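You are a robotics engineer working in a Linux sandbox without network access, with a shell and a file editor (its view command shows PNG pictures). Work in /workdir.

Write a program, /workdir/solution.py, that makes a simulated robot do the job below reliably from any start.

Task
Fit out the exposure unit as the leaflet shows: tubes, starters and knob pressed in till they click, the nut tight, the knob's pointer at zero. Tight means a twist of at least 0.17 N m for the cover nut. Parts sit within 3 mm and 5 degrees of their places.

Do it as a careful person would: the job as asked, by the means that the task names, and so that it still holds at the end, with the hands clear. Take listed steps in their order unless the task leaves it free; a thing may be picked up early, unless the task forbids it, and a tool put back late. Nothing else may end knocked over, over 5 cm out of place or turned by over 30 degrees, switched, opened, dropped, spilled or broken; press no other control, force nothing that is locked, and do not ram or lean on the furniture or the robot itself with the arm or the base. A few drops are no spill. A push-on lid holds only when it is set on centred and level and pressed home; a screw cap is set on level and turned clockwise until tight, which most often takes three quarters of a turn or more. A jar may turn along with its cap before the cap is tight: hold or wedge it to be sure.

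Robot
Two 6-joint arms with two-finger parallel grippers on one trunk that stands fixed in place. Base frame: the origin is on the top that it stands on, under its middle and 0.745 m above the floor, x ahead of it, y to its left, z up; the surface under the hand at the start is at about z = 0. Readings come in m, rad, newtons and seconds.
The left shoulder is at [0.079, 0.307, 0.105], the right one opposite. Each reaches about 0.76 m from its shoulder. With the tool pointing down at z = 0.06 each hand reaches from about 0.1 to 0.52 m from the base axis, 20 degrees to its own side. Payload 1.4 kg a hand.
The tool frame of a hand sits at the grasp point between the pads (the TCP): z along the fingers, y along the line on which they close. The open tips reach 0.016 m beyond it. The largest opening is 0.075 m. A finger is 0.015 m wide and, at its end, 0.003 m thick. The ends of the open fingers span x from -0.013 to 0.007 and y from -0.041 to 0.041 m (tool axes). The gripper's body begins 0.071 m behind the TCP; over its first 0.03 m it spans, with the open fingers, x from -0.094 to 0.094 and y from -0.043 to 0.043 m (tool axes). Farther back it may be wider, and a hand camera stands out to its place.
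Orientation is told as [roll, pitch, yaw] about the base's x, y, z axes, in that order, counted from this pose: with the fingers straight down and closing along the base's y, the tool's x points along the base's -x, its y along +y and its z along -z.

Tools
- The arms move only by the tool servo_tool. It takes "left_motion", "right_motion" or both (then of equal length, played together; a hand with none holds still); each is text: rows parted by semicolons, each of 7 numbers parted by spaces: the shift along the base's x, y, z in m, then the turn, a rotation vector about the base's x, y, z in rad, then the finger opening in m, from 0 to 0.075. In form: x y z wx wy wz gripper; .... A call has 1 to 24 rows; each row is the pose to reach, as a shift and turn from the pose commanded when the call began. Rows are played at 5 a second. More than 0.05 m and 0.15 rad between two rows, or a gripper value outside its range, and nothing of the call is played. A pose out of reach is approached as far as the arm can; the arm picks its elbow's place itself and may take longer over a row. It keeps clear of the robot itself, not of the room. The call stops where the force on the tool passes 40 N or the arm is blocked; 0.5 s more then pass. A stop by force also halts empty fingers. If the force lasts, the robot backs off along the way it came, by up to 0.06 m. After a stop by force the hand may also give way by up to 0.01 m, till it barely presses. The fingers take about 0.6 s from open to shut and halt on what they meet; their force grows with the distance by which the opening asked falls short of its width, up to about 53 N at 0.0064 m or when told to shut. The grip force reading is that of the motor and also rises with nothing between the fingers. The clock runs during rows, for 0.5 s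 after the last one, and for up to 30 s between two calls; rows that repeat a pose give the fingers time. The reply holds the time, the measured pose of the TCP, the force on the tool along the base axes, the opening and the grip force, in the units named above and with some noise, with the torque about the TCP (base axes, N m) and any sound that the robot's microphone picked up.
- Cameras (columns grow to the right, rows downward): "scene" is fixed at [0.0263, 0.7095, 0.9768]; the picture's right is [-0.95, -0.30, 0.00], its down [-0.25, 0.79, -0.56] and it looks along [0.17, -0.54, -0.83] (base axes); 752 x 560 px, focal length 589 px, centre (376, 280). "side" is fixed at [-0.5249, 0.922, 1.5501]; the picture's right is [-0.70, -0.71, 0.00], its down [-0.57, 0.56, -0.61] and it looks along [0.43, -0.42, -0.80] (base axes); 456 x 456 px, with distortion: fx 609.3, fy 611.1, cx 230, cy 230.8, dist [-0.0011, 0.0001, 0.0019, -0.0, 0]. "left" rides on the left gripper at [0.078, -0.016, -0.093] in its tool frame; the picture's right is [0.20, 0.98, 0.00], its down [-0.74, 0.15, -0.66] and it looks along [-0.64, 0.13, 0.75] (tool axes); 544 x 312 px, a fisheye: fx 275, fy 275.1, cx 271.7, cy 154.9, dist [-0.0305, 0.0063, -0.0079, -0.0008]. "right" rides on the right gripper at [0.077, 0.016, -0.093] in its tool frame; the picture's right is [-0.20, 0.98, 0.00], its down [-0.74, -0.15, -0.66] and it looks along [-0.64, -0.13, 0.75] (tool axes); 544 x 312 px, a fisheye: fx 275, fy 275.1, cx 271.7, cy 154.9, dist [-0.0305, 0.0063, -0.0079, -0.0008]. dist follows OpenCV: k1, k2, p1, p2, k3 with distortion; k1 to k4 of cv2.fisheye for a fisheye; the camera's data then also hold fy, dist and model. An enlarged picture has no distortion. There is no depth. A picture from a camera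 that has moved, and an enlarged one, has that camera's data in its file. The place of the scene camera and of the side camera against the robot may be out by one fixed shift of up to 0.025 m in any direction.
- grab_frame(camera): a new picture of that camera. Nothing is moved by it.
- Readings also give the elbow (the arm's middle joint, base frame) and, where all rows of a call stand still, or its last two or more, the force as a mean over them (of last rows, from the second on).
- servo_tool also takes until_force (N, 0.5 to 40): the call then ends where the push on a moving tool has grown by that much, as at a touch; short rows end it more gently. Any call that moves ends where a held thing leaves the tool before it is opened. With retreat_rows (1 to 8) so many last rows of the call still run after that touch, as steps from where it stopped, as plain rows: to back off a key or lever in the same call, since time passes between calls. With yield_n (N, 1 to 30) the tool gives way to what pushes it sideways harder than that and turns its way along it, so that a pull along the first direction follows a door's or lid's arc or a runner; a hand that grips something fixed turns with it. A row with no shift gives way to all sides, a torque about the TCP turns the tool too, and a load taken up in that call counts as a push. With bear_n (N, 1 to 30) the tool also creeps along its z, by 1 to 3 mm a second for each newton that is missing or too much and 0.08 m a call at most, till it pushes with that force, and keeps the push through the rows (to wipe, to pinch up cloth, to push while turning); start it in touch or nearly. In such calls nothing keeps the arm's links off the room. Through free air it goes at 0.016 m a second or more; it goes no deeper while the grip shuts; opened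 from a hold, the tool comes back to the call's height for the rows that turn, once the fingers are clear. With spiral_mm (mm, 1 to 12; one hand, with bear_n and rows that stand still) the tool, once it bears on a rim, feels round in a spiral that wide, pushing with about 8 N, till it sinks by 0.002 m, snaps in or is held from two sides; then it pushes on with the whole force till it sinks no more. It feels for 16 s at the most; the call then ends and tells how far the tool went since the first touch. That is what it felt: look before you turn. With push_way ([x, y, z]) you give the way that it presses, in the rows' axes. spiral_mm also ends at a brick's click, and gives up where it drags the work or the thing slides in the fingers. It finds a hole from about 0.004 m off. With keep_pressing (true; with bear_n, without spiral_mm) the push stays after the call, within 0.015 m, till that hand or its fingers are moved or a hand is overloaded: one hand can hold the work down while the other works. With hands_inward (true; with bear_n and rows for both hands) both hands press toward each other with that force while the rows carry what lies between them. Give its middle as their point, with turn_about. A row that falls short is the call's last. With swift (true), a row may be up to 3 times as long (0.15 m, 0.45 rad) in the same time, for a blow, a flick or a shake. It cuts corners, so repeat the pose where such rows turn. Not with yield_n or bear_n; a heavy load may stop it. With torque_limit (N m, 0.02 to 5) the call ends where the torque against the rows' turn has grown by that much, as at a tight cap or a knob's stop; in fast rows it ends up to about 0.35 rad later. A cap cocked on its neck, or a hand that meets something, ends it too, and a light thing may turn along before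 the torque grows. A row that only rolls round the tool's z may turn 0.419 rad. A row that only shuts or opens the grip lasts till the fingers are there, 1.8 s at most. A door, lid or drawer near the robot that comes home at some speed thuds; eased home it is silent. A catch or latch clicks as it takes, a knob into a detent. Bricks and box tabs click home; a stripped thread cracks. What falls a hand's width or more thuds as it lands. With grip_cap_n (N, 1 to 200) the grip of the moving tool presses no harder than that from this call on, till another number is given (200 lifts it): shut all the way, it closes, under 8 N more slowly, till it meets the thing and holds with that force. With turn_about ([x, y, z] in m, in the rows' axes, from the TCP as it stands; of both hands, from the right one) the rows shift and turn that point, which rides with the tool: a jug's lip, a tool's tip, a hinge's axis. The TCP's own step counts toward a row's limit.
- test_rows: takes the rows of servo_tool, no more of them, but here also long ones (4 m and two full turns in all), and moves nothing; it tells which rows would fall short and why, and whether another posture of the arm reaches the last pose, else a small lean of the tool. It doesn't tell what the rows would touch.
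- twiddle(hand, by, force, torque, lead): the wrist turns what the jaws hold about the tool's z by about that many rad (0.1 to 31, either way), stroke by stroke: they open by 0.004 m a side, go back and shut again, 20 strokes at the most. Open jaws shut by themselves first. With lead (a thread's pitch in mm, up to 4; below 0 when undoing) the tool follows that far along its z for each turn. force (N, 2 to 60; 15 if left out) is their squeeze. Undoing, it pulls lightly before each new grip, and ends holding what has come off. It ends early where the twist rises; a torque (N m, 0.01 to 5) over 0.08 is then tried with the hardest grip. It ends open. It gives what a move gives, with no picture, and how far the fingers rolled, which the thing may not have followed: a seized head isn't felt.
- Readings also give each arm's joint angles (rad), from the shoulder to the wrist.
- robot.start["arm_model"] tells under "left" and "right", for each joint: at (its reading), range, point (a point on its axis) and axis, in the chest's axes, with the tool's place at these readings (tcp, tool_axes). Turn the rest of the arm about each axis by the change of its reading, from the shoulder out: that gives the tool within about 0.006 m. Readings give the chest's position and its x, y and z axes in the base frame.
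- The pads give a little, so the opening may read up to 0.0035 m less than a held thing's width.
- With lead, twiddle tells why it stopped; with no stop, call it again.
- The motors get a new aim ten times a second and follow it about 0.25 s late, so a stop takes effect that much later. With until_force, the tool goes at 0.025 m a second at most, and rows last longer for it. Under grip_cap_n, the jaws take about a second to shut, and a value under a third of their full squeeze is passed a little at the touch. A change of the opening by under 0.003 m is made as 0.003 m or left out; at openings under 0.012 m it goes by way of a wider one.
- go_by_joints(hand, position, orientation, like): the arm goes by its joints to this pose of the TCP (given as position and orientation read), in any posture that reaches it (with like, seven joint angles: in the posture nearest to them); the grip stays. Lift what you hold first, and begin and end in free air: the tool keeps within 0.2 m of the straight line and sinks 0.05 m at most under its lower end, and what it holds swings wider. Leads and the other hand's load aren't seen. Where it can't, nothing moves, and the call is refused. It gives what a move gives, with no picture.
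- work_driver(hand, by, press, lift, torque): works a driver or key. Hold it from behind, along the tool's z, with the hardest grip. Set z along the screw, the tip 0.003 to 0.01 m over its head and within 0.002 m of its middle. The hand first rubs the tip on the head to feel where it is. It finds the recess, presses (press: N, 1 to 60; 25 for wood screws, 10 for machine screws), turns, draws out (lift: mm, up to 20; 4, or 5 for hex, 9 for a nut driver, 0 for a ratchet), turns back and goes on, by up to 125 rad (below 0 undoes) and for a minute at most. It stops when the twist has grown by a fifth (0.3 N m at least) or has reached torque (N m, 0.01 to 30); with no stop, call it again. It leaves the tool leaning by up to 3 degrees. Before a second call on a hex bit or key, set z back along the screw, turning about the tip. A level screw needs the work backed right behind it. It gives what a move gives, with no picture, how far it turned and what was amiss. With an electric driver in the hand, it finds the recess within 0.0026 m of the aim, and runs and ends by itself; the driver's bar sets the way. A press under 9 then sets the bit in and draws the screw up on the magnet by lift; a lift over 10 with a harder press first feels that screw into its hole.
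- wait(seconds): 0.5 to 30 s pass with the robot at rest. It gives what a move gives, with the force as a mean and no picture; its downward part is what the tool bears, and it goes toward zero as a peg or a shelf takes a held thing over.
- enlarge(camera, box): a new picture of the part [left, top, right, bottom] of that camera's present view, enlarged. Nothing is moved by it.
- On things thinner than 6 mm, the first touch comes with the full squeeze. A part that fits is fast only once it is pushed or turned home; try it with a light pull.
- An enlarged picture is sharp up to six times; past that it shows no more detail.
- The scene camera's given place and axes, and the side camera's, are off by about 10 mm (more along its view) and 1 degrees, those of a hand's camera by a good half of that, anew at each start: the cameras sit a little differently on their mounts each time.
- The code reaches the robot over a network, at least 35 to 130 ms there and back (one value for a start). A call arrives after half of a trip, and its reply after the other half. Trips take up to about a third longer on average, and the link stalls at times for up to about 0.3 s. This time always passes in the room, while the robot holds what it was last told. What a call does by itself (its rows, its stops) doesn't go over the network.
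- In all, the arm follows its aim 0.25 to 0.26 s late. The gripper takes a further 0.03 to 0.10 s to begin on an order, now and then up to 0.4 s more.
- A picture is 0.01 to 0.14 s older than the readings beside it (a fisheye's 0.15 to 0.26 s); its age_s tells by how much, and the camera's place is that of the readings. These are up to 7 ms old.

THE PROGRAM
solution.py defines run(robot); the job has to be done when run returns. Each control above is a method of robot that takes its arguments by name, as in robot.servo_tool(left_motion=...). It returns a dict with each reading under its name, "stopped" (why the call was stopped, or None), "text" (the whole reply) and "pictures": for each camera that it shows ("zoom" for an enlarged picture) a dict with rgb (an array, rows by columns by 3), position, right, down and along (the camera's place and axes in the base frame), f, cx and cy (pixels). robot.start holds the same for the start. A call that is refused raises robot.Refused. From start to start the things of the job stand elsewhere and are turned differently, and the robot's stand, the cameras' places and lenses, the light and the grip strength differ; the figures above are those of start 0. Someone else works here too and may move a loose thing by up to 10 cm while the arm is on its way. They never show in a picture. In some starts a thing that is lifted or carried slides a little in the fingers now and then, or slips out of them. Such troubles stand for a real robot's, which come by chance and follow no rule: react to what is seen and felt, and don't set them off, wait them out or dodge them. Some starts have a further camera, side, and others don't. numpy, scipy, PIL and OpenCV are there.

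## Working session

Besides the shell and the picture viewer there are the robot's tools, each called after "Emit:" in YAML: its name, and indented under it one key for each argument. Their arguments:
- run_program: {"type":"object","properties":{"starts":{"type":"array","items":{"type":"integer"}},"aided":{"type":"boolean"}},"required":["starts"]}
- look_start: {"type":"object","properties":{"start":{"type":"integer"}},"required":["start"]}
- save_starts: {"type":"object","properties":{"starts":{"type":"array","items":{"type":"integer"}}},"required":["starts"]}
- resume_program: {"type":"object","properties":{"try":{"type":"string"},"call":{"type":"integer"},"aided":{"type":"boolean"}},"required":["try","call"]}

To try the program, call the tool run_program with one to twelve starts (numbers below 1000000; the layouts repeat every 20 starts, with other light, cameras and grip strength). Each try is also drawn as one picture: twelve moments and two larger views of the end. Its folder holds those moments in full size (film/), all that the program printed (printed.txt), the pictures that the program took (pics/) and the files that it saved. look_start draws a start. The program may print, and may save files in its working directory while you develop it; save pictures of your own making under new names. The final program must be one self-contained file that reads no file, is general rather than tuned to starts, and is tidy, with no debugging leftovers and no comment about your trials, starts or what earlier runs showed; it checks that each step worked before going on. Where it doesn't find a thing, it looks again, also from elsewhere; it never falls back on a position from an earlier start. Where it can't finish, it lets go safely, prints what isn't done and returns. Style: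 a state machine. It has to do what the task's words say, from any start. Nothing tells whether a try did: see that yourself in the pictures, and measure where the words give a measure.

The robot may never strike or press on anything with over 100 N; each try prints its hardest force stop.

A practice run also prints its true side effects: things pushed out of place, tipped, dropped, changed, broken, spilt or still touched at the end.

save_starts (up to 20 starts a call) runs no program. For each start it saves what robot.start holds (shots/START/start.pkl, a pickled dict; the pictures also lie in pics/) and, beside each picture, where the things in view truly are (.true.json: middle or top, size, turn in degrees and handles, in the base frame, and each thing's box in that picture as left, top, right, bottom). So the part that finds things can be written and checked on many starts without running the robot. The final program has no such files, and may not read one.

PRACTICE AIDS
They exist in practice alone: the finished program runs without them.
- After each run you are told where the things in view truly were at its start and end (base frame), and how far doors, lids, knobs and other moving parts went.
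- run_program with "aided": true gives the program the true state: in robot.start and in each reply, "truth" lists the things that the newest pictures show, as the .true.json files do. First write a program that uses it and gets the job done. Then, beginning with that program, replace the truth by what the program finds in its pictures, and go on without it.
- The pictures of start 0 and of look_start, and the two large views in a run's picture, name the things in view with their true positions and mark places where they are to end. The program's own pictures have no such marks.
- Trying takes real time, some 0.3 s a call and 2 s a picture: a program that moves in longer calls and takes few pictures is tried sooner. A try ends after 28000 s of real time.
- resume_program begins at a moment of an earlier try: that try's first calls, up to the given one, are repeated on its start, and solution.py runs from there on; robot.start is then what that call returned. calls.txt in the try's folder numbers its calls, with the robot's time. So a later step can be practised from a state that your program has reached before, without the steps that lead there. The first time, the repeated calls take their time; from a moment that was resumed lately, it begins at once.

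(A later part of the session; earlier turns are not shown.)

```bash
cd /workdir; cat src/f_plan.py src/f_search.py
```

```text
# ---------------------------------------------------------------- planning

SPARE = 0.012
CHANCE = np.random.default_rng(2)


def cheapness(option):
    """Sorts options, each a cost and what it buys."""
    return option[0]


class Terrain:
    """Height maps of all that stands on the table, grown sideways by several margins."""

    CELL, CORNER, SIZE = 0.002, np.array([-0.7, -0.9]), (600, 950)
    MARGINS = (0.002, 0.004, 0.008, 0.014, 0.024, 0.05)

    def __init__(self, pieces):
        top, self.maps, reached = np.full(self.SIZE, TABLE, np.float32), {}, 0
        for P in sorted(pieces, key=lambda P: P[:, 2].max()):
            corners = np.rint((P[:, :2] - self.CORNER) / self.CELL).astype(np.int32)
            cv2.fillConvexPoly(top, cv2.convexHull(corners[:, ::-1].copy()), float(P[:, 2].max()))
        for margin in (0, *self.MARGINS):
            ticks = np.arange(-round((margin - reached) / self.CELL), round((margin - reached) / self.CELL) + 1)
            top = cv2.dilate(top, (np.hypot(*np.meshgrid(ticks, ticks)) <= ticks[-1] + 0.45).astype(np.uint8))
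            self.maps[margin], reached = top.ravel(), margin

    def cells(self, P):
        i, j = np.moveaxis(np.rint((P[..., :2] - self.CORNER) / self.CELL).astype(int), -1, 0)
        return np.clip(i, 0, self.SIZE[0] - 1) * self.SIZE[1] + np.clip(j, 0, self.SIZE[1] - 1)

    def headroom(self, P, margins):
        """For each margin, the least height of the points over the map grown by it."""
        cells = self.cells(P)
        return np.array([(P[..., 2] - self.maps[margin][cells]).min(-1) for margin in margins])

    def clearance(self, P):
        """About how near the points come to anything, up to the widest margin."""
        return np.minimum(self.headroom(P, self.MARGINS).T, self.MARGINS).max(-1)


def arm_points(arm, links):
    """Points along the middle of the forearm and the wrist."""
    places = apply(arm.base, arm.linkage.joints(links)[0])
    return np.concatenate([np.linspace(places[..., k, :], places[..., k + 1, :], 5, axis=-2) for k in (2, 3)], -2)


def rate(arm, terrain, tools, opening, lift):
    """What it costs to work at each of the tool poses: infinite where it is out of reach or blocked."""
    if len(tools) > 20000:
        return np.concatenate([rate(arm, terrain, half, opening, lift) for half in np.array_split(tools, 2)])
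    links = arm.links_for(tools)
    room = np.minimum(arm.room(links), arm.room(arm.links_for(raised(tools, lift))))
    cost = np.interp(room, (0.05, 0.1, 0.2, 0.4), (3.5, 1.4, 0.55, 0), left=np.inf) + 1.2 * (1 + tools[:, 2, 2])
    usable, (fingers, body) = np.flatnonzero(np.isfinite(cost)), hand_points(opening)
    for k in np.array_split(usable, 1 + len(usable) // 1500):
        cost[k] += np.interp(terrain.clearance(apply_all(tools[k], body)), (0.004, 0.008, 0.014, 0.024), (4, 1.5, 0.5, 0), left=np.inf)
        cost[k] += np.where(terrain.clearance(arm_points(arm, links[k])) < 0.05, np.inf, 0)
        k = k[np.isfinite(cost[k])]
        blocked = terrain.headroom(apply_all(tools[k], fingers), (0, 0.002, 0.004, 0.008)) < 0.001
        cost[k] += np.where(blocked[0], np.inf, (4, 1, 0.3) @ blocked[1:])
    return cost


def rate_grips(arm, terrain, kind, sites, lift):
    """The cost of each grip (columns) at each of the part's poses (rows)."""
    cost = np.zeros((len(sites), len(kind.grips)))
    for width in np.unique(kind.widths):
        chosen = kind.widths == width
        cost[:, chosen] = rate(arm, terrain, combine(sites, kind.grips[chosen]), width + SPARE, lift).reshape(len(sites), -1)
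    return cost


def rest_sites(terrain, kind, count):
    """Poses in which the part can be put down on free ground, and what it costs to let go of it in each."""
    attitudes = [(LYING if kind is TUBE else np.eye(3), 0.0)]
    if kind in (STARTER, NUT):
        attitudes += [(LYING, 0.0), *[(rot(EY * lean * DEG), (lean / 12) ** 2) for lean in (7, 14, 20)]]
    samples = CHANCE.uniform((-0.3, -0.5, 0), (0.25, 0.45, 2 * np.pi), (5 * count, 3))
    chosen = CHANCE.integers(len(attitudes), size=len(samples))
    lying = np.array([kind.resting(R, 0, 0, 0) for R, _ in attitudes])[chosen]
    sites = np.array([pose((x, y, 0), yaw=yaw) for x, y, yaw in samples]) @ lying
    around = terrain.maps[0][terrain.cells(sites[:, None, :2, 3] + 0.025 * spins(8)[:, :2, 0])]
    level = terrain.maps[0.004][terrain.cells(apply_all(sites, kind.cloud))].max(1)
    sites[:, 2, 3] += level
    uneven = around.min(1) < level
    crowded = terrain.headroom(apply_all(sites, kind.cloud), (0.008, 0.014, 0.024)) < -0.001
    free = (level <= 0) & ~crowded[0] & (~uneven | (kind.weight > 1))
    costs = np.array([cost for _, cost in attitudes])[chosen] + 0.5 * crowded.sum(0) + uneven
    return sites[free][:count], costs[free][:count]


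class Move:
    """One pick and one place: which arm takes the part with which grip, by which way it comes, and where it puts it."""

    REGRASP = 6.0

    def __init__(self, bench, part, seats, whim=0.0):
        """Plans the first move of the cheapest way of the part to one of the seats; whim varies the grip."""
        kind, arms = part.kind, bench.arms
        ground, terrains = bench.terrain(without=part), [bench.terrain(arm, part) for arm in arms]
        starts, goals = kind.tidy(part.T) @ kind.turns, raised(combine(np.array(seats), kind.turns), kind.drop)
        leaning = np.arccos(np.clip(-(goals[0] @ kind.grips)[:, 2, 2], -1, 1)) > kind.lean
        dislike = kind.costs + whim * CHANCE.random((len(arms), len(kind.grips)))

        def costs(sites, lift, terrains=terrains):
            return np.stack([rate_grips(arm, terrain, kind, sites, lift) for arm, terrain in zip(arms, terrains)], 1)

        taking, sites, putting = costs(starts, 0.05) + dislike, goals, costs(goals, kind.lift) + np.where(leaning, np.inf, 0)
        if (taking.min(0) + putting.min(0)).min() > self.REGRASP + 1:
            rests, release = rest_sites(ground, kind, 150000 // len(kind.grips))
            release += 4 * norm(rests[:, :3, 3] - part.T[:3, 3], axis=1)
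            cramped = [terrain.headroom(apply_all(rests, kind.cloud), [0.008])[0] < -0.001 for terrain in terrains]
            there = costs(rests, 0.05) + np.where(cramped, np.inf, 0).T[..., None]
            for _ in range(2):
                onward = (there + putting.min(0)).min((1, 2)) + release + self.REGRASP
                putting = np.vstack([putting[:len(goals)], there + onward[:, None, None]])
            sites = np.vstack([goals, rests])
        total = taking + putting.min(0)
        close = np.isinf(total).all()
        if close:
            away = unit(min((part.T[:3, 3] - apply(arms[0].base, POSTS)) * (1, 1, 0), key=norm))
            leaning_away = -(starts[:, None] @ kind.grips)[:, None, :, :3, 2] @ away
            total = costs(starts, 0, [ground, ground]) + dislike + putting.min(0) + 30 * (1 - leaning_away)
        for s, a, g in zip(*np.unravel_index(np.argsort(total, axis=None)[:120], total.shape)):
            self.cost, self.arm, self.width, site = total[s, a, g], arms[a], kind.widths[g], putting[:, a, g].argmin()
            self.start, self.grip, self.end = starts[s], kind.grips[g], sites[site]
            self.seat = seats[site // len(kind.turns)] if site < len(goals) else None
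            self.way = np.array([0.05 * EZ, 0 * EZ])
            if not close or np.isinf(self.cost) or self.slants_in(bench, ground, terrains[a], 0.08 / (1 + whim) ** 2):
                return
        self.cost = np.inf

    def backed_off(self, tool, share):
        """The tool pose, taken back by a share of the way that it comes by."""
        return moved(tool, *(share * self.way))

    def slants_in(self, bench, ground, terrain, beyond):
        """Takes a slanting way to a grip close by the robot's own body; tells whether it is free and the robot allows it."""
        arm, tool = self.arm, self.start @ self.grip
        out = unit(-tool[:3, 2] * (1, 1, 0))
        self.way = np.array([0.08 * out + 0.04 * EZ, 16 * DEG * np.cross(out, EZ)])
        tools = np.array([self.backed_off(tool, share) for share in (1, 0.7, 0.4, 0, -beyond)])
        if np.isinf(rate(arm, terrain, tools[:1], WIDE, 0)[0] + rate(arm, ground, tools[1:3], self.width + SPARE, 0).sum()):
            return False
        bench.travel(arm, arm.parked)
        return arm.would_reach(arm.links_for(tools), self.width + SPARE)


def lifted(arm, links, height):
    """The joint angles with the tool that much higher, leaning outward as far as the arm needs."""
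    T, across = raised(arm.tool_at(links), height), arm.linkage.joints(links)[1][1] @ arm.base[:3, :3].T
    options = arm.links_for(np.array([moved(T, turn=-lean * DEG * across) for lean in (0, 8, 16, 24, 32, 40)]))
    return next(iter(options[arm.room(options) > 0.05]), links)


def route(arm, terrain, goal):
    """The joint angles by way of which the arm gets to the goal, low and with the hand and its load clear of all."""
    if not arm.room(goal) > -0.02:
        raise Trouble(f"the {arm.name} arm cannot reach there")
    here, (fingers, body) = arm.links, hand_points(arm.width)
    cloud = np.vstack([fingers[::3], body, *([apply(arm.grip, arm.held.kind.cloud)] if arm.held else [])])

    def leg(a, b, upright=False):
        """The cost of going from a to b; straight up from a, or out of a tight spot, it only has to get no nearer to things."""
        links = np.linspace(a, b, 2 + int(np.abs(b - a).sum() / 0.05))
        P = apply_all(arm.tool_at(links), cloud)
        clear = np.minimum(terrain.clearance(P), terrain.clearance(arm_points(arm, links)) - 0.026)
        worst = clear.min() + upright * max(0.024 - clear[0], 0)
        way_out = a is here and clear.min() > clear[0] - 0.001 and clear[-1] > 0.004
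        length = norm(np.diff(P, axis=0), axis=2).mean(1).sum()
        risk = np.interp(worst, (0.0039, 0.008, 0.014, 0.024), (4, 0.8, 0.2, 0), left=9 if way_out else np.inf)
        return (length + 0.05) * (1 + 3 * P[..., 2].mean() * bool(arm.held)) + risk

    def rises(links):
        steps = [lifted(arm, links, height) for height in (0.015, 0.03, 0.05, 0.08, 0.12)]
        return [(0.0, [links]), *[(leg(links, up, True), [links, up]) for up in steps if up is not links]]

    starts, ends = rises(here), rises(goal)
    ways = [(c + leg(a[-1], b[-1]) + d, a + b[::-1]) for (c, a), (d, b) in itertools.product(starts, ends)]
    direct = norm(gap(arm.tool_at(goal), arm.tool)[:3]) + 0.1 * np.abs(goal - here).sum()
    for count in (60, 200) if min(cost for cost, _ in ways) > 2 * direct + 0.3 else ():
        between = arm.tool_at(here + CHANCE.uniform(0.1, 0.9, (6 * count, 1)) * (goal - here))
        nudges = CHANCE.normal((0, 0, 0.04, 0, 0, 0), (0.06, 0.06, 0.03, 0.1, 0.1, 0.25), (6 * count, 6))
        vias = arm.links_for(np.array([moved(T, nudge[:3], nudge[3:]) for T, nudge in zip(between, nudges)]))
        vias = vias[arm.room(vias) > 0.03]
        vias = vias[terrain.clearance(apply_all(arm.tool_at(vias), cloud)) > 0.013][:count]
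        outward, homeward = ([min(((cost + leg(way[-1], via), way + [via]) for cost, way in side), key=cheapness) for via in vias]
                             for side in (starts, ends))
        ways += [(c + d, a + b[-2::-1]) for (c, a), (d, b) in zip(outward, homeward)]
        if min(cost for cost, _ in ways) > 3:
            pairs = itertools.product(*[[entry for entry in side if entry[0] < np.inf][:25] for side in (outward, homeward)])
            ways += [(c + leg(a[-1], b[-1]) + d, a + b[::-1]) for (c, a), (d, b) in pairs]
        if min(cost for cost, _ in ways) < 3:
            break
    cost, way = min(ways, key=cheapness)
    if not np.isfinite(cost):
        raise Trouble(f"the {arm.name} arm has no free way")
    return way[1:]
# ---------------------------------------------------------------- finding things

AREA = np.array([(-0.36, -0.66), (0.37, 0.62)])


def turned(attitudes, count):
    return combine(spins(count), np.array([pose(R=R) for R in attitudes]))


def lies(kind):
    """The attitudes, all the way round, in which a part may lie."""
    if kind.mark is None:
        return turned([LYING if kind is TUBE else np.eye(3)], 60)[:60 // min(len(kind.turns), 2)]
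    standing = spins(24 // len(kind.turns))
    return np.vstack([standing, [pose(R=DOWN)], turned([LYING], 24)])


def on_table(P):
    return np.all((P[..., :2] > AREA[0]) & (P[..., :2] < AREA[1]), axis=-1)


def within_unit(T):
    return np.all(np.abs(T[:2, 3]) < UNIT.hi[:2])


def spots(view, paint, least, most):
    """The middles of the patches of a paint whose area (square metres) lies within the bounds, largest first."""
    mask = (view.painted()[paint] & view.open).astype(np.uint8)
    _, _, stats, middles = cv2.connectedComponentsWithStats(mask)
    areas = stats[1:, cv2.CC_STAT_AREA] * view.pixel_size(view.on_level(middles[1:], 0)) ** 2
    return [middles[1 + k] for k in np.argsort(-areas) if least < areas[k] < most]


def best_fit(view, shape, starts, others, least):
    """Of the fits from these starting poses, the one that matches best; None if its support, its likeness or the share
    of it that is in sight is under the least."""
    rated = []
    for T in starts:
        fit = Fit([view], shape, T, spread(0.008, (6, 6, 8)), others, widths=(8, 5, 3, 2, 1.5, 1))
        alike, fit.shown = likeness(view, shape, fit.T, others)
        if np.all(np.array([fit.support, alike, fit.shown]) > least):
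            rated.append((fit.support + alike + 0.1 * fit.T[2, 2], fit))
    return max(rated, key=lambda entry: entry[0])[1] if rated else None


def find_unit(view, shape):
    """The unit, anywhere in the view, with its front toward the robot."""
    view.blank_out([])
    top = view.levelled(0.003)
    for uv in spots(view, BLUE, 0.008, 0.3)[:2]:
        middle = view.on_level(uv, 0.04)[:2]
        starts = [pose((*middle, z), yaw=yaw * DEG) for yaw in range(-48, 49, 6) for z in (-0.02, 0, 0.02)]
        found = search(top, shape, starts, grid(0.11, 0.008), 2, keep=6, spacing=7)
        fit = best_fit(view, shape, [T for _, T in found], [], (0.5, 0.5, 0.4))
        if fit and on_table(fit.T[:3, 3]) and fit.T[2, 2] > np.cos(7 * DEG):
            return fit
    return None


def find_large(view, kind, level, others):
    """A large part, anywhere in the view; it may be only partly in sight."""
    top, found = view.levelled(0.003), []
    tile = np.array([(x, y, 0) for x in np.arange(-0.1, 0.1, 0.007) for y in np.arange(-0.1, 0.1, 0.007)])
    for middle in view.T[:3, 3] * (1, 1, 0) + grid(0.25, 0.2):
        uv = top.project(middle + tile)
        shifts = tile[on_table(middle + tile) & top.inside(uv) & top.open[top.pixels(uv)]]
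        if len(shifts):
            starts = [kind.resting(T[:3, :3], *middle[:2], level) for T in lies(kind)]
            found += search(top, kind.shape, starts, shifts, 1.5, keep=2, spacing=5)
    starts = [T for _, T in sorted(found, key=lambda entry: -entry[0])[:4]]
    return best_fit(view, kind.shape, starts, others, (0.56, 0.85, 0.5))


def find_small(view, kind, place, level, others):
    """A small part, in an enlarged view of its place."""
    starts = np.array([kind.resting(T[:3, :3], *place[:2], level) for T in lies(kind)])
    upright, shifts = starts[:, 2, 2] > 0.5, grid(0.016, 0.0015)
    found = [T for chosen in (upright, ~upright) for _, T in search(view, kind.shape, starts[chosen], shifts, 4, others, 3, 5)]
    return best_fit(view, kind.shape, found, others, (0.5, 0.62, 0.7))


def in_sight(view, P, others):
    """The pixels of these points, and which of them the view shows."""
    eye, uv = view.T[:3, 3], view.project(P)
    depth = cast([*others, *view.cover], eye, unit(P - eye))[0]
    return view.pixels(uv), view.inside(uv) & (depth > norm(P - eye, axis=1) - 0.004)


def to_its_caps(view, T, others):
    """A tube's pose, slid along its axis to where the picture shows its coloured length."""
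    z, shifts = np.arange(-210, 211) * 0.001, np.arange(-100, 101) * 0.001
    facing = unit(apply(inv(T), view.T[:3, 3]) * (1, 1, 0))
    lines = [z[:, None] * EZ + 0.0075 * rot(a * EZ) @ facing for a in np.linspace(-1.05, 1.05, 7)]
    pixels, shown = in_sight(view, apply(T, np.vstack(lines)), others)
    shown &= ~view.blown[pixels] & (view.rgb[pixels][:, 1] > 45)
    usable, coloured = (mask.reshape(len(lines), -1).sum(0) for mask in (shown, shown & view.painted()[VIOLET][pixels]))
    violet, plain = 2 * coloured > usable, (usable > 1) & (coloured == 0)
    wrong = np.where(np.abs(z - shifts[:, None]) < 0.098, plain, violet).sum(1) + 50 * np.abs(shifts)
    return T @ pose(shifts[wrong.argmin()] * EZ) if wrong.min() < wrong[len(shifts) // 2] - 2.5 else T


def to_its_ends(view, T, others):
    """The reflector's pose, slid along its rib to where its ends match best."""
    fits = [Fit([view], REFLECTOR.shape, T @ pose(0.006 * k * EY), spread(0.002, 0.5), others, widths=(3, 1.5, 1)) for k in range(-3, 4)]
    best = max(fits, key=lambda fit: fit.support)
    return T @ pose((inv(T) @ best.T)[1, 3] * EY) if best.support > fits[3].support + 0.025 else T


def to_its_dial(view, T, others):
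    """The cover's pose, turned end for end if the dial's figures show at the other end."""
    dial, contrasts = np.mgrid[-0.085:-0.02:0.0015, -0.032:0.032:0.0015, -0.005:0:1].reshape(3, -1).T, []
    for option in T @ spins(2):
        pixels, shown = in_sight(view, apply(option, dial[np.abs(dial[:, 1]) > 0.012]), others)
        light = view.channels[pixels][shown, 0]
        contrasts.append(np.percentile(light, 97) - np.percentile(light, 65) if shown.mean() > 0.5 else 25)
    return T @ spins(2)[int(contrasts[1] > contrasts[0] + 10)]


def put_right(view, kind, T, others):
    """The pose T, corrected in what the long edges of a part leave in doubt."""
    remedy = {TUBE: to_its_caps, REFLECTOR: to_its_ends, COVER: to_its_dial}.get(kind)
    return remedy(view, T, others) if remedy else T


def settled(kind, T, eye, terrain, board):
    """The pose T, moved along the line of sight until the part rests on what is under it, and its covariance."""
    if any(kind.lies_in(T, seat) for seat in kind.seats):
        return T, spread(0.003, 3)
    up, rough = T[2, :3], T
    flat = EZ * np.sign(up[2]) if abs(up[2]) > 0.7 else unit(up * (1, 1, 0))
    for _ in range(2):
        levels = terrain.maps[0][terrain.cells(apply(T, kind.cloud))]
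        if kind is TUBE and TUBE_REST.contains(apply(inv(board) @ T, [(0, 0, -0.05), (0, 0, 0.05)]), 0.015).all():
            levels = np.full(len(levels), CRADLE)
        share = np.mean(levels == levels.max())
        level = share > 0.6 and flat @ up > np.cos((20 if share > 0.95 and kind.mark else 5) * DEG)
        R = turn_onto(rough[:3, :3] @ flat, EZ) @ rough[:3, :3] if level else rough[:3, :3]
        z = kind.resting(R, 0, 0, levels.max())[2, 3] if level else (levels - kind.cloud @ R[2]).max()
        T = pose(eye + (T[:3, 3] - eye) * (z - eye[2]) / (T[2, 3] - eye[2]), R)
    if abs(z - rough[2, 3]) > 0.013:
        return rough, spread(0.005, 5)
    return T, spread((0.004, 0.004, 0.001), (1.5, 1.5, 4)) if level else spread(0.004, 5)
```

```bash
cd /workdir; cat src/b_vision.py
```

```text
# ---------------------------------------------------------------- pictures and model fitting

GROUND, BLUE, WHITE, BLACK, STEEL, GREEN, RED, BRASS, VIOLET, HAND = range(10)
PAINT = np.array([(150, 138, 118), (65, 90, 125), (235, 230, 222), (50, 50, 50), (150, 148, 145), (45, 140, 75),
                  (205, 40, 40), (175, 125, 25), (180, 165, 220), (50, 50, 50)], float)
CHANNELS = np.array([[1 / 3, 1 / 3, 1 / 3], [-1, 0, 1], [-0.6, 1.2, -0.6]])


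class View:
    """A picture with its camera. `T` is the camera's pose as far as it is known."""

    def __init__(self, picture, gains=1.0):
        self.rgb = np.minimum(np.asarray(picture["rgb"]) * gains + 0.5, 255).astype(np.uint8)
        self.blown = np.maximum(self.rgb, picture["rgb"])[..., 2] > 250
        axes = np.array([picture["right"], picture["down"], picture["along"]], float).T
        self.T = pose(picture["position"], squared_up(axes))
        self.f = np.array([picture["f"], picture.get("fy", picture["f"])], float)
        self.c = np.array([picture["cx"], picture["cy"]], float) - 0.5
        self.k = np.array(picture["dist"], float) if picture.get("model") == "fisheye" else None
        self.size = np.array(self.rgb.shape[1::-1])
        self.channels = (self.rgb.astype(np.float32) @ CHANNELS.T).astype(np.float32)
        self.cover, self.slopes = [], {}
        self.open = np.ones(self.rgb.shape[:2], bool)

    def bend(self, angle):
        return angle * (1 + sum(k * angle ** (2 * i + 2) for i, k in enumerate(self.k)))

    def project(self, P):
        X = (P - self.T[:3, 3]) @ self.T[:3, :3]
        if self.k is None:
            return X[..., :2] / np.maximum(X[..., 2:], 1e-4) * self.f + self.c
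        r = norm(X[..., :2], axis=-1, keepdims=True) + 1e-12
        return X[..., :2] / r * self.bend(np.minimum(np.arctan2(r, X[..., 2:]), 1.4)) * self.f + self.c

    def rays(self, uv):
        m = (np.asarray(uv, float) - self.c) / self.f
        if self.k is not None:
            r = norm(m, axis=-1, keepdims=True) + 1e-12
            angles = np.linspace(0, 1.4, 200)
            m = m / r * np.tan(np.interp(r, self.bend(angles), angles))
        return unit(np.concatenate([m, np.ones_like(m[..., :1])], -1)) @ self.T[:3, :3].T

    def on_level(self, uv, z):
        """Where the rays through these pixels meet the level plane at height z."""
        d = self.rays(uv)
        return self.T[:3, 3] + d * ((z - self.T[2, 3]) / np.minimum(d[..., 2:], -1e-3))

    def inside(self, uv, margin=3):
        ok = np.all((uv >= margin) & (uv <= self.size - 1 - margin), axis=-1)
        if self.k is not None:
            ok &= norm((uv - self.c) / self.f, axis=-1) < 0.98
        return ok

    def pixels(self, uv):
        """The rows and columns of the pixels nearest to uv."""
        u, v = np.moveaxis(np.clip(np.rint(uv), 0, self.size - 1).astype(int), -1, 0)
        return v, u

    def lattice(self, step):
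        return np.mgrid[0:self.size[1]:step, 0:self.size[0]:step].transpose(1, 2, 0)[..., ::-1].astype(float)

    def levelled(self, cell):
        """The same picture as a camera at this place would take it looking straight down, a pixel for each cell."""
        half = int(1.4 * self.T[2, 3] / cell)
        top = View({"rgb": np.zeros((2 * half, 2 * half, 3), np.uint8), "position": self.T[:3, 3], "right": -EY,
                    "down": -EX, "along": -EZ, "f": self.T[2, 3] / cell, "cx": half, "cy": half})
        uv = self.project(top.on_level(top.lattice(1), 0)).astype(np.float32)
        top.channels = cv2.remap(cv2.GaussianBlur(self.channels, (0, 0), 0.8), uv, None, cv2.INTER_LINEAR)
        top.open = self.inside(uv, 6) & self.open[self.pixels(uv)]
        return top

    def blank_out(self, bodies):
        """Marks the pixels that show these bodies or the hand as of no use."""
        uv = self.lattice(3)
        free = np.isinf(cast([*bodies, *self.cover], self.T[:3, 3], self.rays(uv).reshape(-1, 3))[0])
        free = ndimage.binary_erosion(free.reshape(uv.shape[:2]) & self.inside(uv, 0), border_value=1)
        self.open = np.kron(free, np.ones((3, 3), bool))[:self.size[1], :self.size[0]]

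    def painted(self):
        """For each paint, which pixels could have it."""
        r, g, b = np.log(cv2.GaussianBlur(self.rgb, (0, 0), 0.7) + 8.0).transpose(2, 0, 1)
        red, blue, light = r - g, b - g, np.exp(g - np.percentile(g, 85))
        grey = (np.abs(red + 0.02) < 0.08) & (np.abs(blue - 0.025) < 0.11)
        soft = cv2.GaussianBlur(self.rgb.astype(np.float32), (0, 0), 0.9)
        lead = soft[..., 1:2] - soft + 128
        greener = np.minimum(lead - cv2.medianBlur(np.clip(lead, 0, 255).astype(np.uint8), 25), lead - 126)[..., ::2].min(2) > 5
        return {BLUE: (red < -0.08) & (blue > 0.1), WHITE: (red > -0.2) & (red < 0.4) & (np.abs(blue) < 0.17),
                BLACK: grey & (light < 0.75), STEEL: grey | (light > 1.3), GREEN: (red < -0.25) & (blue < -0.08) | greener,
                RED: red > 0.5, VIOLET: (blue > 0.1) & (red > 0.14 - blue) & (red > -0.08) | self.blown,
                BRASS: (blue < -0.3 - red) & (red > -0.05) & (red < 0.45)}

    def pixel_size(self, p):
        return norm(p - self.T[:3, 3], axis=-1) / self.f[0]

    def slope(self, blur):
        """Colour gradients (rows, columns, direction, channel), scaled to read as the height of a step."""
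        if blur not in self.slopes:
            soft = cv2.GaussianBlur(self.channels, (0, 0), blur)
            both = [cv2.Sobel(soft, cv2.CV_32F, dx, 1 - dx, ksize=1) for dx in (1, 0)]
            self.slopes = {blur: np.stack(both, 2) * (1.25 * blur)}
        return self.slopes[blur]


def box(x0, x1, y0, y1, z0, z1, paint):
    return wedge(z0, (x0, x1, y0, y1), z1, (x0, x1, y0, y1), paint)


def wedge(z0, section0, z1, section1, paint):
    """The block between two level rectangles (x0, x1, y0, y1): its eight corners and its paint."""
    levels = sorted([(z0, section0), (z1, section1)])
    return [(x, y, z) for z, s in levels for x in sorted(s[:2]) for y in sorted(s[2:])], paint


class Shape:
    """A rigid model made of blocks and of rounds along z (x, y, radius, bore, z0, z1, paint)."""

    FACES = np.array([(0, 1, 2), (4, 6, 5), (0, 4, 1), (2, 3, 6), (0, 2, 4), (1, 5, 3)])
    EDGES = np.array([(a, a | bit) for a in range(8) for bit in (1, 2, 4) if not a & bit])

    def __init__(self, blocks=(), rounds=()):
        self.corners = np.array([corners for corners, _ in blocks], float).reshape(-1, 8, 3)
        self.paints = np.array([paint for _, paint in blocks], int)
        self.rounds = np.array(rounds, float).reshape(-1, 7)
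        a, b, c = (self.corners[:, self.FACES[:, k]] for k in range(3))
        self.normals = unit(np.cross(b - a, c - a))
        self.offsets = (self.normals * a).sum(2)
        self.points = self.edges(np.zeros(3), lambda at: np.full(len(at), 0.004))[0]
        self.lo, self.hi = self.points.min(0), self.points.max(0)
        ring = spins(12)[:, :3, 0]
        self.pieces = [*self.corners, *[np.vstack([(x, y, z) + r * ring for z in zs]) for x, y, r, _, *zs, _ in self.rounds]]

    def contains(self, P, margin):
        """Which of the points lie in the shape grown by the margin."""
        x, y, r, _, z0, z1, _ = self.rounds.T
        in_block = (np.einsum("...i,kfi->...kf", P, self.normals) < self.offsets + margin).all(-1).any(-1)
        X, Y, Z = np.moveaxis(P[..., None], -2, 0)
        return in_block | ((np.hypot(X - x, Y - y) < r + margin) & (Z > z0 - margin) & (Z < z1 + margin)).any(-1)

    @staticmethod
    def passing(eye, d, centres, radii):
        """The pairs of a ray and a ball that it passes through."""
        to = centres - eye
        return np.nonzero((to ** 2).sum(1) - (d @ to.T) ** 2 < radii ** 2)

    def block_hits(self, eye, d):
        centres = self.corners.mean(1)
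        ray, k = self.passing(eye, d, centres, norm(self.corners - centres[:, None], axis=2).max(1))
        rate = np.einsum("pfi,pi->pf", self.normals[k], d[ray])
        t = (self.offsets - self.normals @ eye)[k] / np.where(rate == 0, 1e-12, rate)
        enter = np.where(rate < 0, t, -np.inf)
        hit = enter.max(1) <= np.where(rate < 0, np.inf, t).min(1)
        ray, k, enter = ray[hit], k[hit], enter[hit]
        yield ray, enter.max(1), self.paints[k], self.normals[k, enter.argmax(1)]

    def round_hits(self, eye, d):
        x, y, r, _, z0, z1, _ = self.rounds.T
        ray, k = self.passing(eye, d, np.c_[x, y, (z0 + z1) / 2], np.hypot(r, (z1 - z0) / 2))
        x, y, r, bore, z0, z1, paint = self.rounds[k].T
        flat, rise, e = d[ray] * (1, 1, 0), d[ray, 2] + 1e-12, np.c_[eye[0] - x, eye[1] - y, 0 * x]
        a, b = (flat ** 2).sum(1) + 1e-12, (flat * e).sum(1)
        for radius, side in ((r, 1), (bore, -1)):
            root = b * b - a * ((e * e).sum(1) - radius ** 2)
            t = (-b - side * np.sqrt(np.abs(root))) / a
            hit = (root > 0) & (eye[2] + t * rise > z0) & (eye[2] + t * rise < z1)
            yield ray[hit], t[hit], paint[hit], side * unit(e + t[:, None] * flat)[hit]
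        t = (np.where(rise < 0, z1, z0) - eye[2]) / rise
        off = norm(e + t[:, None] * flat, axis=1)
        hit = (off < r) & (off >= bore)
        yield ray[hit], t[hit], paint[hit], -np.sign(rise[hit])[:, None] * EZ

    def hits(self, eye, d):
        """All that the rays d from eye meet: the ray's number, depth, paint and surface normal."""
        if len(self.corners):
            yield from self.block_hits(eye, d)
        if len(self.rounds):
            yield from self.round_hits(eye, d)

    def edges(self, eye, step):
        """Points and directions on all that may show as an edge from eye; step(points) gives their spacing."""
        lines, P, D = [self.corners[:, self.EDGES].reshape(-1, 2, 3)], [], []
        for x, y, r, bore, z0, z1, _ in self.rounds:
            for radius, z in itertools.product((r, bore)[:1 + (bore > 0)], (z0, z1)):
                count = np.clip(2 * np.pi * radius / step(np.array([[x, y, z]]))[0], 8, 48)
                a = np.linspace(0, 2 * np.pi, int(count), endpoint=False)
                P.append(np.c_[x + radius * np.cos(a), y + radius * np.sin(a), np.full(len(a), z)])
                D.append(np.c_[-np.sin(a), np.cos(a), 0 * a])
            e = eye[:2] - (x, y)
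            for side in (-1, 1):
                a = np.arctan2(e[1], e[0]) + side * np.arccos(r / max(norm(e), r))
                lines.append([[(x + r * np.cos(a), y + r * np.sin(a), z) for z in (z0, z1)]])
        start, end = np.concatenate(lines).transpose(1, 0, 2)
        counts = np.minimum(np.rint(norm(end - start, axis=1) / step((start + end) / 2)), 90).astype(int)
        line = np.repeat(np.arange(len(counts)), counts)
        share = (np.arange(len(line)) - (counts.cumsum() - counts)[line] + 0.5) / counts[line]
        P.append(start[line] + share[:, None] * (end - start)[line])
        D.append(unit(end - start)[line])
        return np.vstack(P), np.vstack(D)


def cast(bodies, eye, d):
    """Depth, paint and surface normal of what the rays d from eye meet first among the (shape, pose) pairs."""
    depth, paint, normal = np.full(len(d), np.inf), np.zeros(len(d), int), np.tile(EZ, (len(d), 1))
    for shape, T in bodies:
        for ray, t, colour, n in shape.hits(apply(inv(T), eye), d @ T[:3, :3]):
            nearer = np.flatnonzero((t > 0) & (t < depth[ray]))
            k = nearer[np.argsort(-t[nearer])]
            depth[ray[k]], paint[ray[k]], normal[ray[k]] = t[k], colour[k], n[k] @ T[:3, :3].T
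    return depth, paint, normal


class Outline:
    """The edge points of a shape that a view shows, with the change of colour to expect across each."""

    def __init__(self, view, shape, T, others=(), spacing=7, clip=True):
        eye = view.T[:3, 3]
        P, D = shape.edges(apply(inv(T), eye), lambda at: spacing * view.pixel_size(apply(T, at)))
        W = apply(T, P)
        uv = view.project(W)
        along = (view.project(W + 1e-4 * D @ T[:3, :3].T) - uv) / 1e-4
        reach = norm(W - eye, axis=1)
        keep = ((W - eye) @ view.T[:3, 2] > 0.02) & (norm(along, axis=1) * reach > 0.25 * view.f[0])
        self.total = int(keep.sum())
        if clip:
            keep &= view.inside(uv)
        P, uv, reach, n = P[keep], uv[keep], reach[keep], unit(along[keep]) @ [[0, 1], [-1, 0]]
        bodies = [(shape, T), *others, *view.cover]
        pixel, rays = reach / view.f[0], [view.rays(uv + s * n) for s in (-0.3, 0.3)]
        (ta, pa, na), (tb, pb, nb) = (cast(bodies, eye, d) for d in rays)
        behind = (np.minimum([ta, tb], 9) - reach) / pixel
        touch = (np.abs(behind * (np.array(rays) * [na, nb]).sum(2)) < 1) & (np.abs(behind) < 25)
        seen = touch.any(0) & (touch | (behind > -2.5)).all(0) & (pa != HAND) & (pb != HAND)
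        keep = seen & ((pa != pb) | ((na * nb).sum(1) < 0.6) | (~touch & (behind > 10)).any(0))
        _, first = np.unique(np.round(P * 5000), axis=0, return_index=True)
        keep &= np.isin(np.arange(len(P)), first)
        self.view, self.P, self.n = view, P[keep], n[keep]
        pa, pb, na, nb = pa[keep], pb[keep], na[keep], nb[keep]
        a, b = (PAINT[p] * (0.55 + 0.45 * np.maximum(m[:, 2:], 0)) @ CHANNELS.T for p, m in ((pa, na), (pb, nb)))
        change = b - a
        vague = ((pa == GROUND) | (pb == GROUND)) & (pa != BLACK) & (pb != BLACK)
        change[vague, 0] *= 0.25
        shiny = (pa == STEEL) | (pb == STEEL) | vague & ((pa == WHITE) | (pb == WHITE))
        self.signed = (norm(change, axis=1) > 28) & ~shiny & ((pa != pb) | (pa == WHITE))
        self.change = unit(change)
        self.weight = np.where(self.signed, 1.0, 0.6)

    def response(self, step):
        """How much the colour steps (points, ..., channel) look like each point's edge, from 0 to 1."""
        extra = (slice(None),) + (None,) * (step.ndim - 2)
        size = np.where(self.signed[extra], np.maximum((step * self.change[extra]).sum(-1), 0), norm(step, axis=-1))
        return size ** 2 / (size ** 2 + np.where(self.signed, 22.0, 14.0)[extra] ** 2), size

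    def score(self, T, shifts, blur):
        """The mean response with the shape at T moved by each of the shifts."""
        uv = self.view.project(apply(T, self.P)[:, None] + shifts[None])
        pixels = self.view.pixels(uv)
        slope = self.view.slope(blur)[pixels]
        step = slope[:, :, 0] * self.n[:, :1, None] + slope[:, :, 1] * self.n[:, 1:, None]
        good = np.where(self.view.inside(uv) & self.view.open[pixels], self.response(step)[0], 0.25)
        return self.weight @ good / max(self.weight.sum(), 8)

    def candidates(self, T, width):
        """Edges found across each point within `width` pixels: their offsets and strengths."""
        uv = self.view.project(apply(T, self.P))
        s = np.arange(-width - 2.0, width + 2.1, 0.5)
        across = uv[:, None] + s[None, :, None] * self.n[:, None]
        tangent = (self.n @ [[0, -1], [1, 0]])[:, None]
        colour = sum(cv2.remap(self.view.channels, (across + t * tangent).astype(np.float32), None, cv2.INTER_LINEAR,
                               borderMode=cv2.BORDER_REPLICATE) for t in (-2, -1, 0, 1, 2)) / 5
        good, size = self.response(ndimage.gaussian_filter1d(colour, 1.6, axis=1, order=1) * 6.0)
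        left, middle, right = size[:, :-2], size[:, 1:-1], size[:, 2:]
        peak = (middle > left) & (middle >= right)
        offset = s[1:-1] + 0.25 * (left - right) / np.where(peak, left - 2 * middle + right, -1e9)
        return offset, np.where(peak, good[:, 1:-1], 0)

    def jacobian(self, T):
        W = apply(T, self.P)
        uv = self.view.project(W)
        push = np.stack([((self.view.project(W + 1e-5 * e) - uv) * self.n).sum(1) / 1e-5 for e in np.eye(3)], 1)
        return np.c_[push, np.cross(W - T[:3, 3], push)]


class Fit:
    """A shape's pose refined on the edges in some views, from a guess T with covariance `prior`."""

    def __init__(self, views, shape, T, prior, others=(), widths=(12, 6, 3, 1.5, 1), spacing=7, centre=None):
        belief = np.linalg.inv(prior + 1e-12 * np.eye(6))
        centre = T if centre is None else centre
        self.T, self.cov, self.support, self.points = T, prior, 0.0, 0
        for width in widths:
            outlines = [o for o in (Outline(v, shape, self.T, others, spacing) for v in views) if len(o.P)]
            if not outlines:
                self.support, self.points = 0.0, 0
                return
            found = [o.candidates(self.T, int(np.ceil(2.5 * width))) for o in outlines]
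            offset, strength = (np.vstack(part) for part in zip(*found))
            J = np.vstack([o.jacobian(self.T) for o in outlines])
            weight = np.concatenate([o.weight for o in outlines])
            drift, step = gap(self.T, centre), np.zeros(6)
            for sigma in width * np.array([1, 1, 0.8, 0.8, 0.6, 0.6]):
                near = strength * np.exp(-0.5 * ((offset - (J @ step)[:, None]) / sigma) ** 2)
                sure = near.sum(1)
                target = (near * offset).sum(1) / (sure + 1e-9)
                w = weight * sure / (sure + 0.25) / (sigma + 0.5) ** 2 * min(1.0, 80 / len(J))
                H = J.T @ (J * w[:, None]) + belief
                step = np.linalg.solve(H, J.T @ (w * target) - belief @ drift)
            self.T, self.cov = moved(self.T, step[:3], step[3:]), np.linalg.inv(H)
            close = strength * np.exp(-0.5 * ((offset - (J @ step)[:, None]) / 1.5) ** 2)
            self.support, self.points = float(weight @ close.max(1) / weight.sum()), len(J)


def search(view, shape, poses, shifts, blur, others=(), keep=1, spacing=10):
    """The best few of all poses combined with all shifts, each with its score."""
    found = []
    for T in poses:
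        outline = Outline(view, shape, T, others, spacing, clip=False)
        if len(outline.P):
            scores = np.concatenate([outline.score(T, part, blur) for part in np.array_split(shifts, 1 + len(shifts) // 800)])
            found.append((scores.max(), moved(T, shifts[scores.argmax()])))
    return sorted(found, key=lambda entry: -entry[0])[:keep]


def grid(reach, step, a=EX, b=EY):
    """Shifts that fill a disc in the plane of a and b."""
    ticks = np.arange(-np.ceil(reach / step), np.ceil(reach / step) + 1) * step
    return np.array([u * a + v * b for u in ticks for v in ticks if np.hypot(u, v) <= reach + step / 2])


def locate(view, shape, T, cov, others=(), tries=14):
    """The best fit of a shape that is expected at T with covariance cov; it searches first if the doubt is wide."""
    P = apply(T, shape.points)
    shown = P[view.inside(view.project(P))]
    middle = (shown if len(shown) else P).mean(0)
    pixel, arm = view.pixel_size(middle), lever(middle - T[:3, 3])[:3]
    across = view.T[:3, :2].T @ arm
    doubt = np.sqrt(np.linalg.eigvalsh(across @ cov @ across.T).max()) / pixel
    if doubt < 6:
        return Fit([view], shape, T, cov, others, widths=(max(doubt, 3), 3, 1.5, 1))
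    steps = np.random.default_rng(1).multivariate_normal(np.zeros(6), cov, tries) * (np.arange(tries) > 0)[:, None]
    steps -= steps @ across.T @ np.linalg.solve(across @ cov @ across.T, across @ cov)
    blur = float(np.clip(np.rint(doubt / 8), 2, 6))
    shifts = grid(2.8 * doubt * pixel, 1.5 * blur * pixel, *view.T[:3, :2].T)
    found = search(view, shape, [moved(T, step[:3], step[3:]) for step in steps], shifts, blur, others, keep=3)
    fits = [Fit([view], shape, start, cov, others, widths=(8, 5, 3, 1.5, 1), centre=T) for _, start in found or [(0, T)]]
    return max(fits, key=lambda fit: fit.support)


def likeness(view, shape, T, others):
    """How far the picture has the shape's paints where the shape should show, and how much of it is in sight."""
    eye, uv = view.T[:3, 3], np.clip(view.project(apply(T, shape.points)), -view.size, 2 * view.size)
    uv = np.stack(np.meshgrid(*np.linspace(uv.min(0), uv.max(0), 48).T), -1).reshape(-1, 2)
    rays = view.rays(uv)
    depth, paint, _ = cast([(shape, T)], eye, rays)
    shown = (depth < cast([*others, *view.cover], eye, rays)[0] + 0.002) & view.inside(uv) & np.isfinite(depth)
    masks, counts = view.painted(), np.bincount(paint[shown], minlength=HAND)
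    counts[STEEL] *= counts[STEEL] == counts.sum()
    shares = [masks[p][view.pixels(uv[shown & (paint == p)])].mean() for p in masks if counts[p]]
    weights = [np.sqrt(counts[p]) for p in masks if counts[p]]
    return np.average(shares, weights=weights) if shares else 0.0, shown.sum() / max(np.isfinite(depth).sum(), 1)
```

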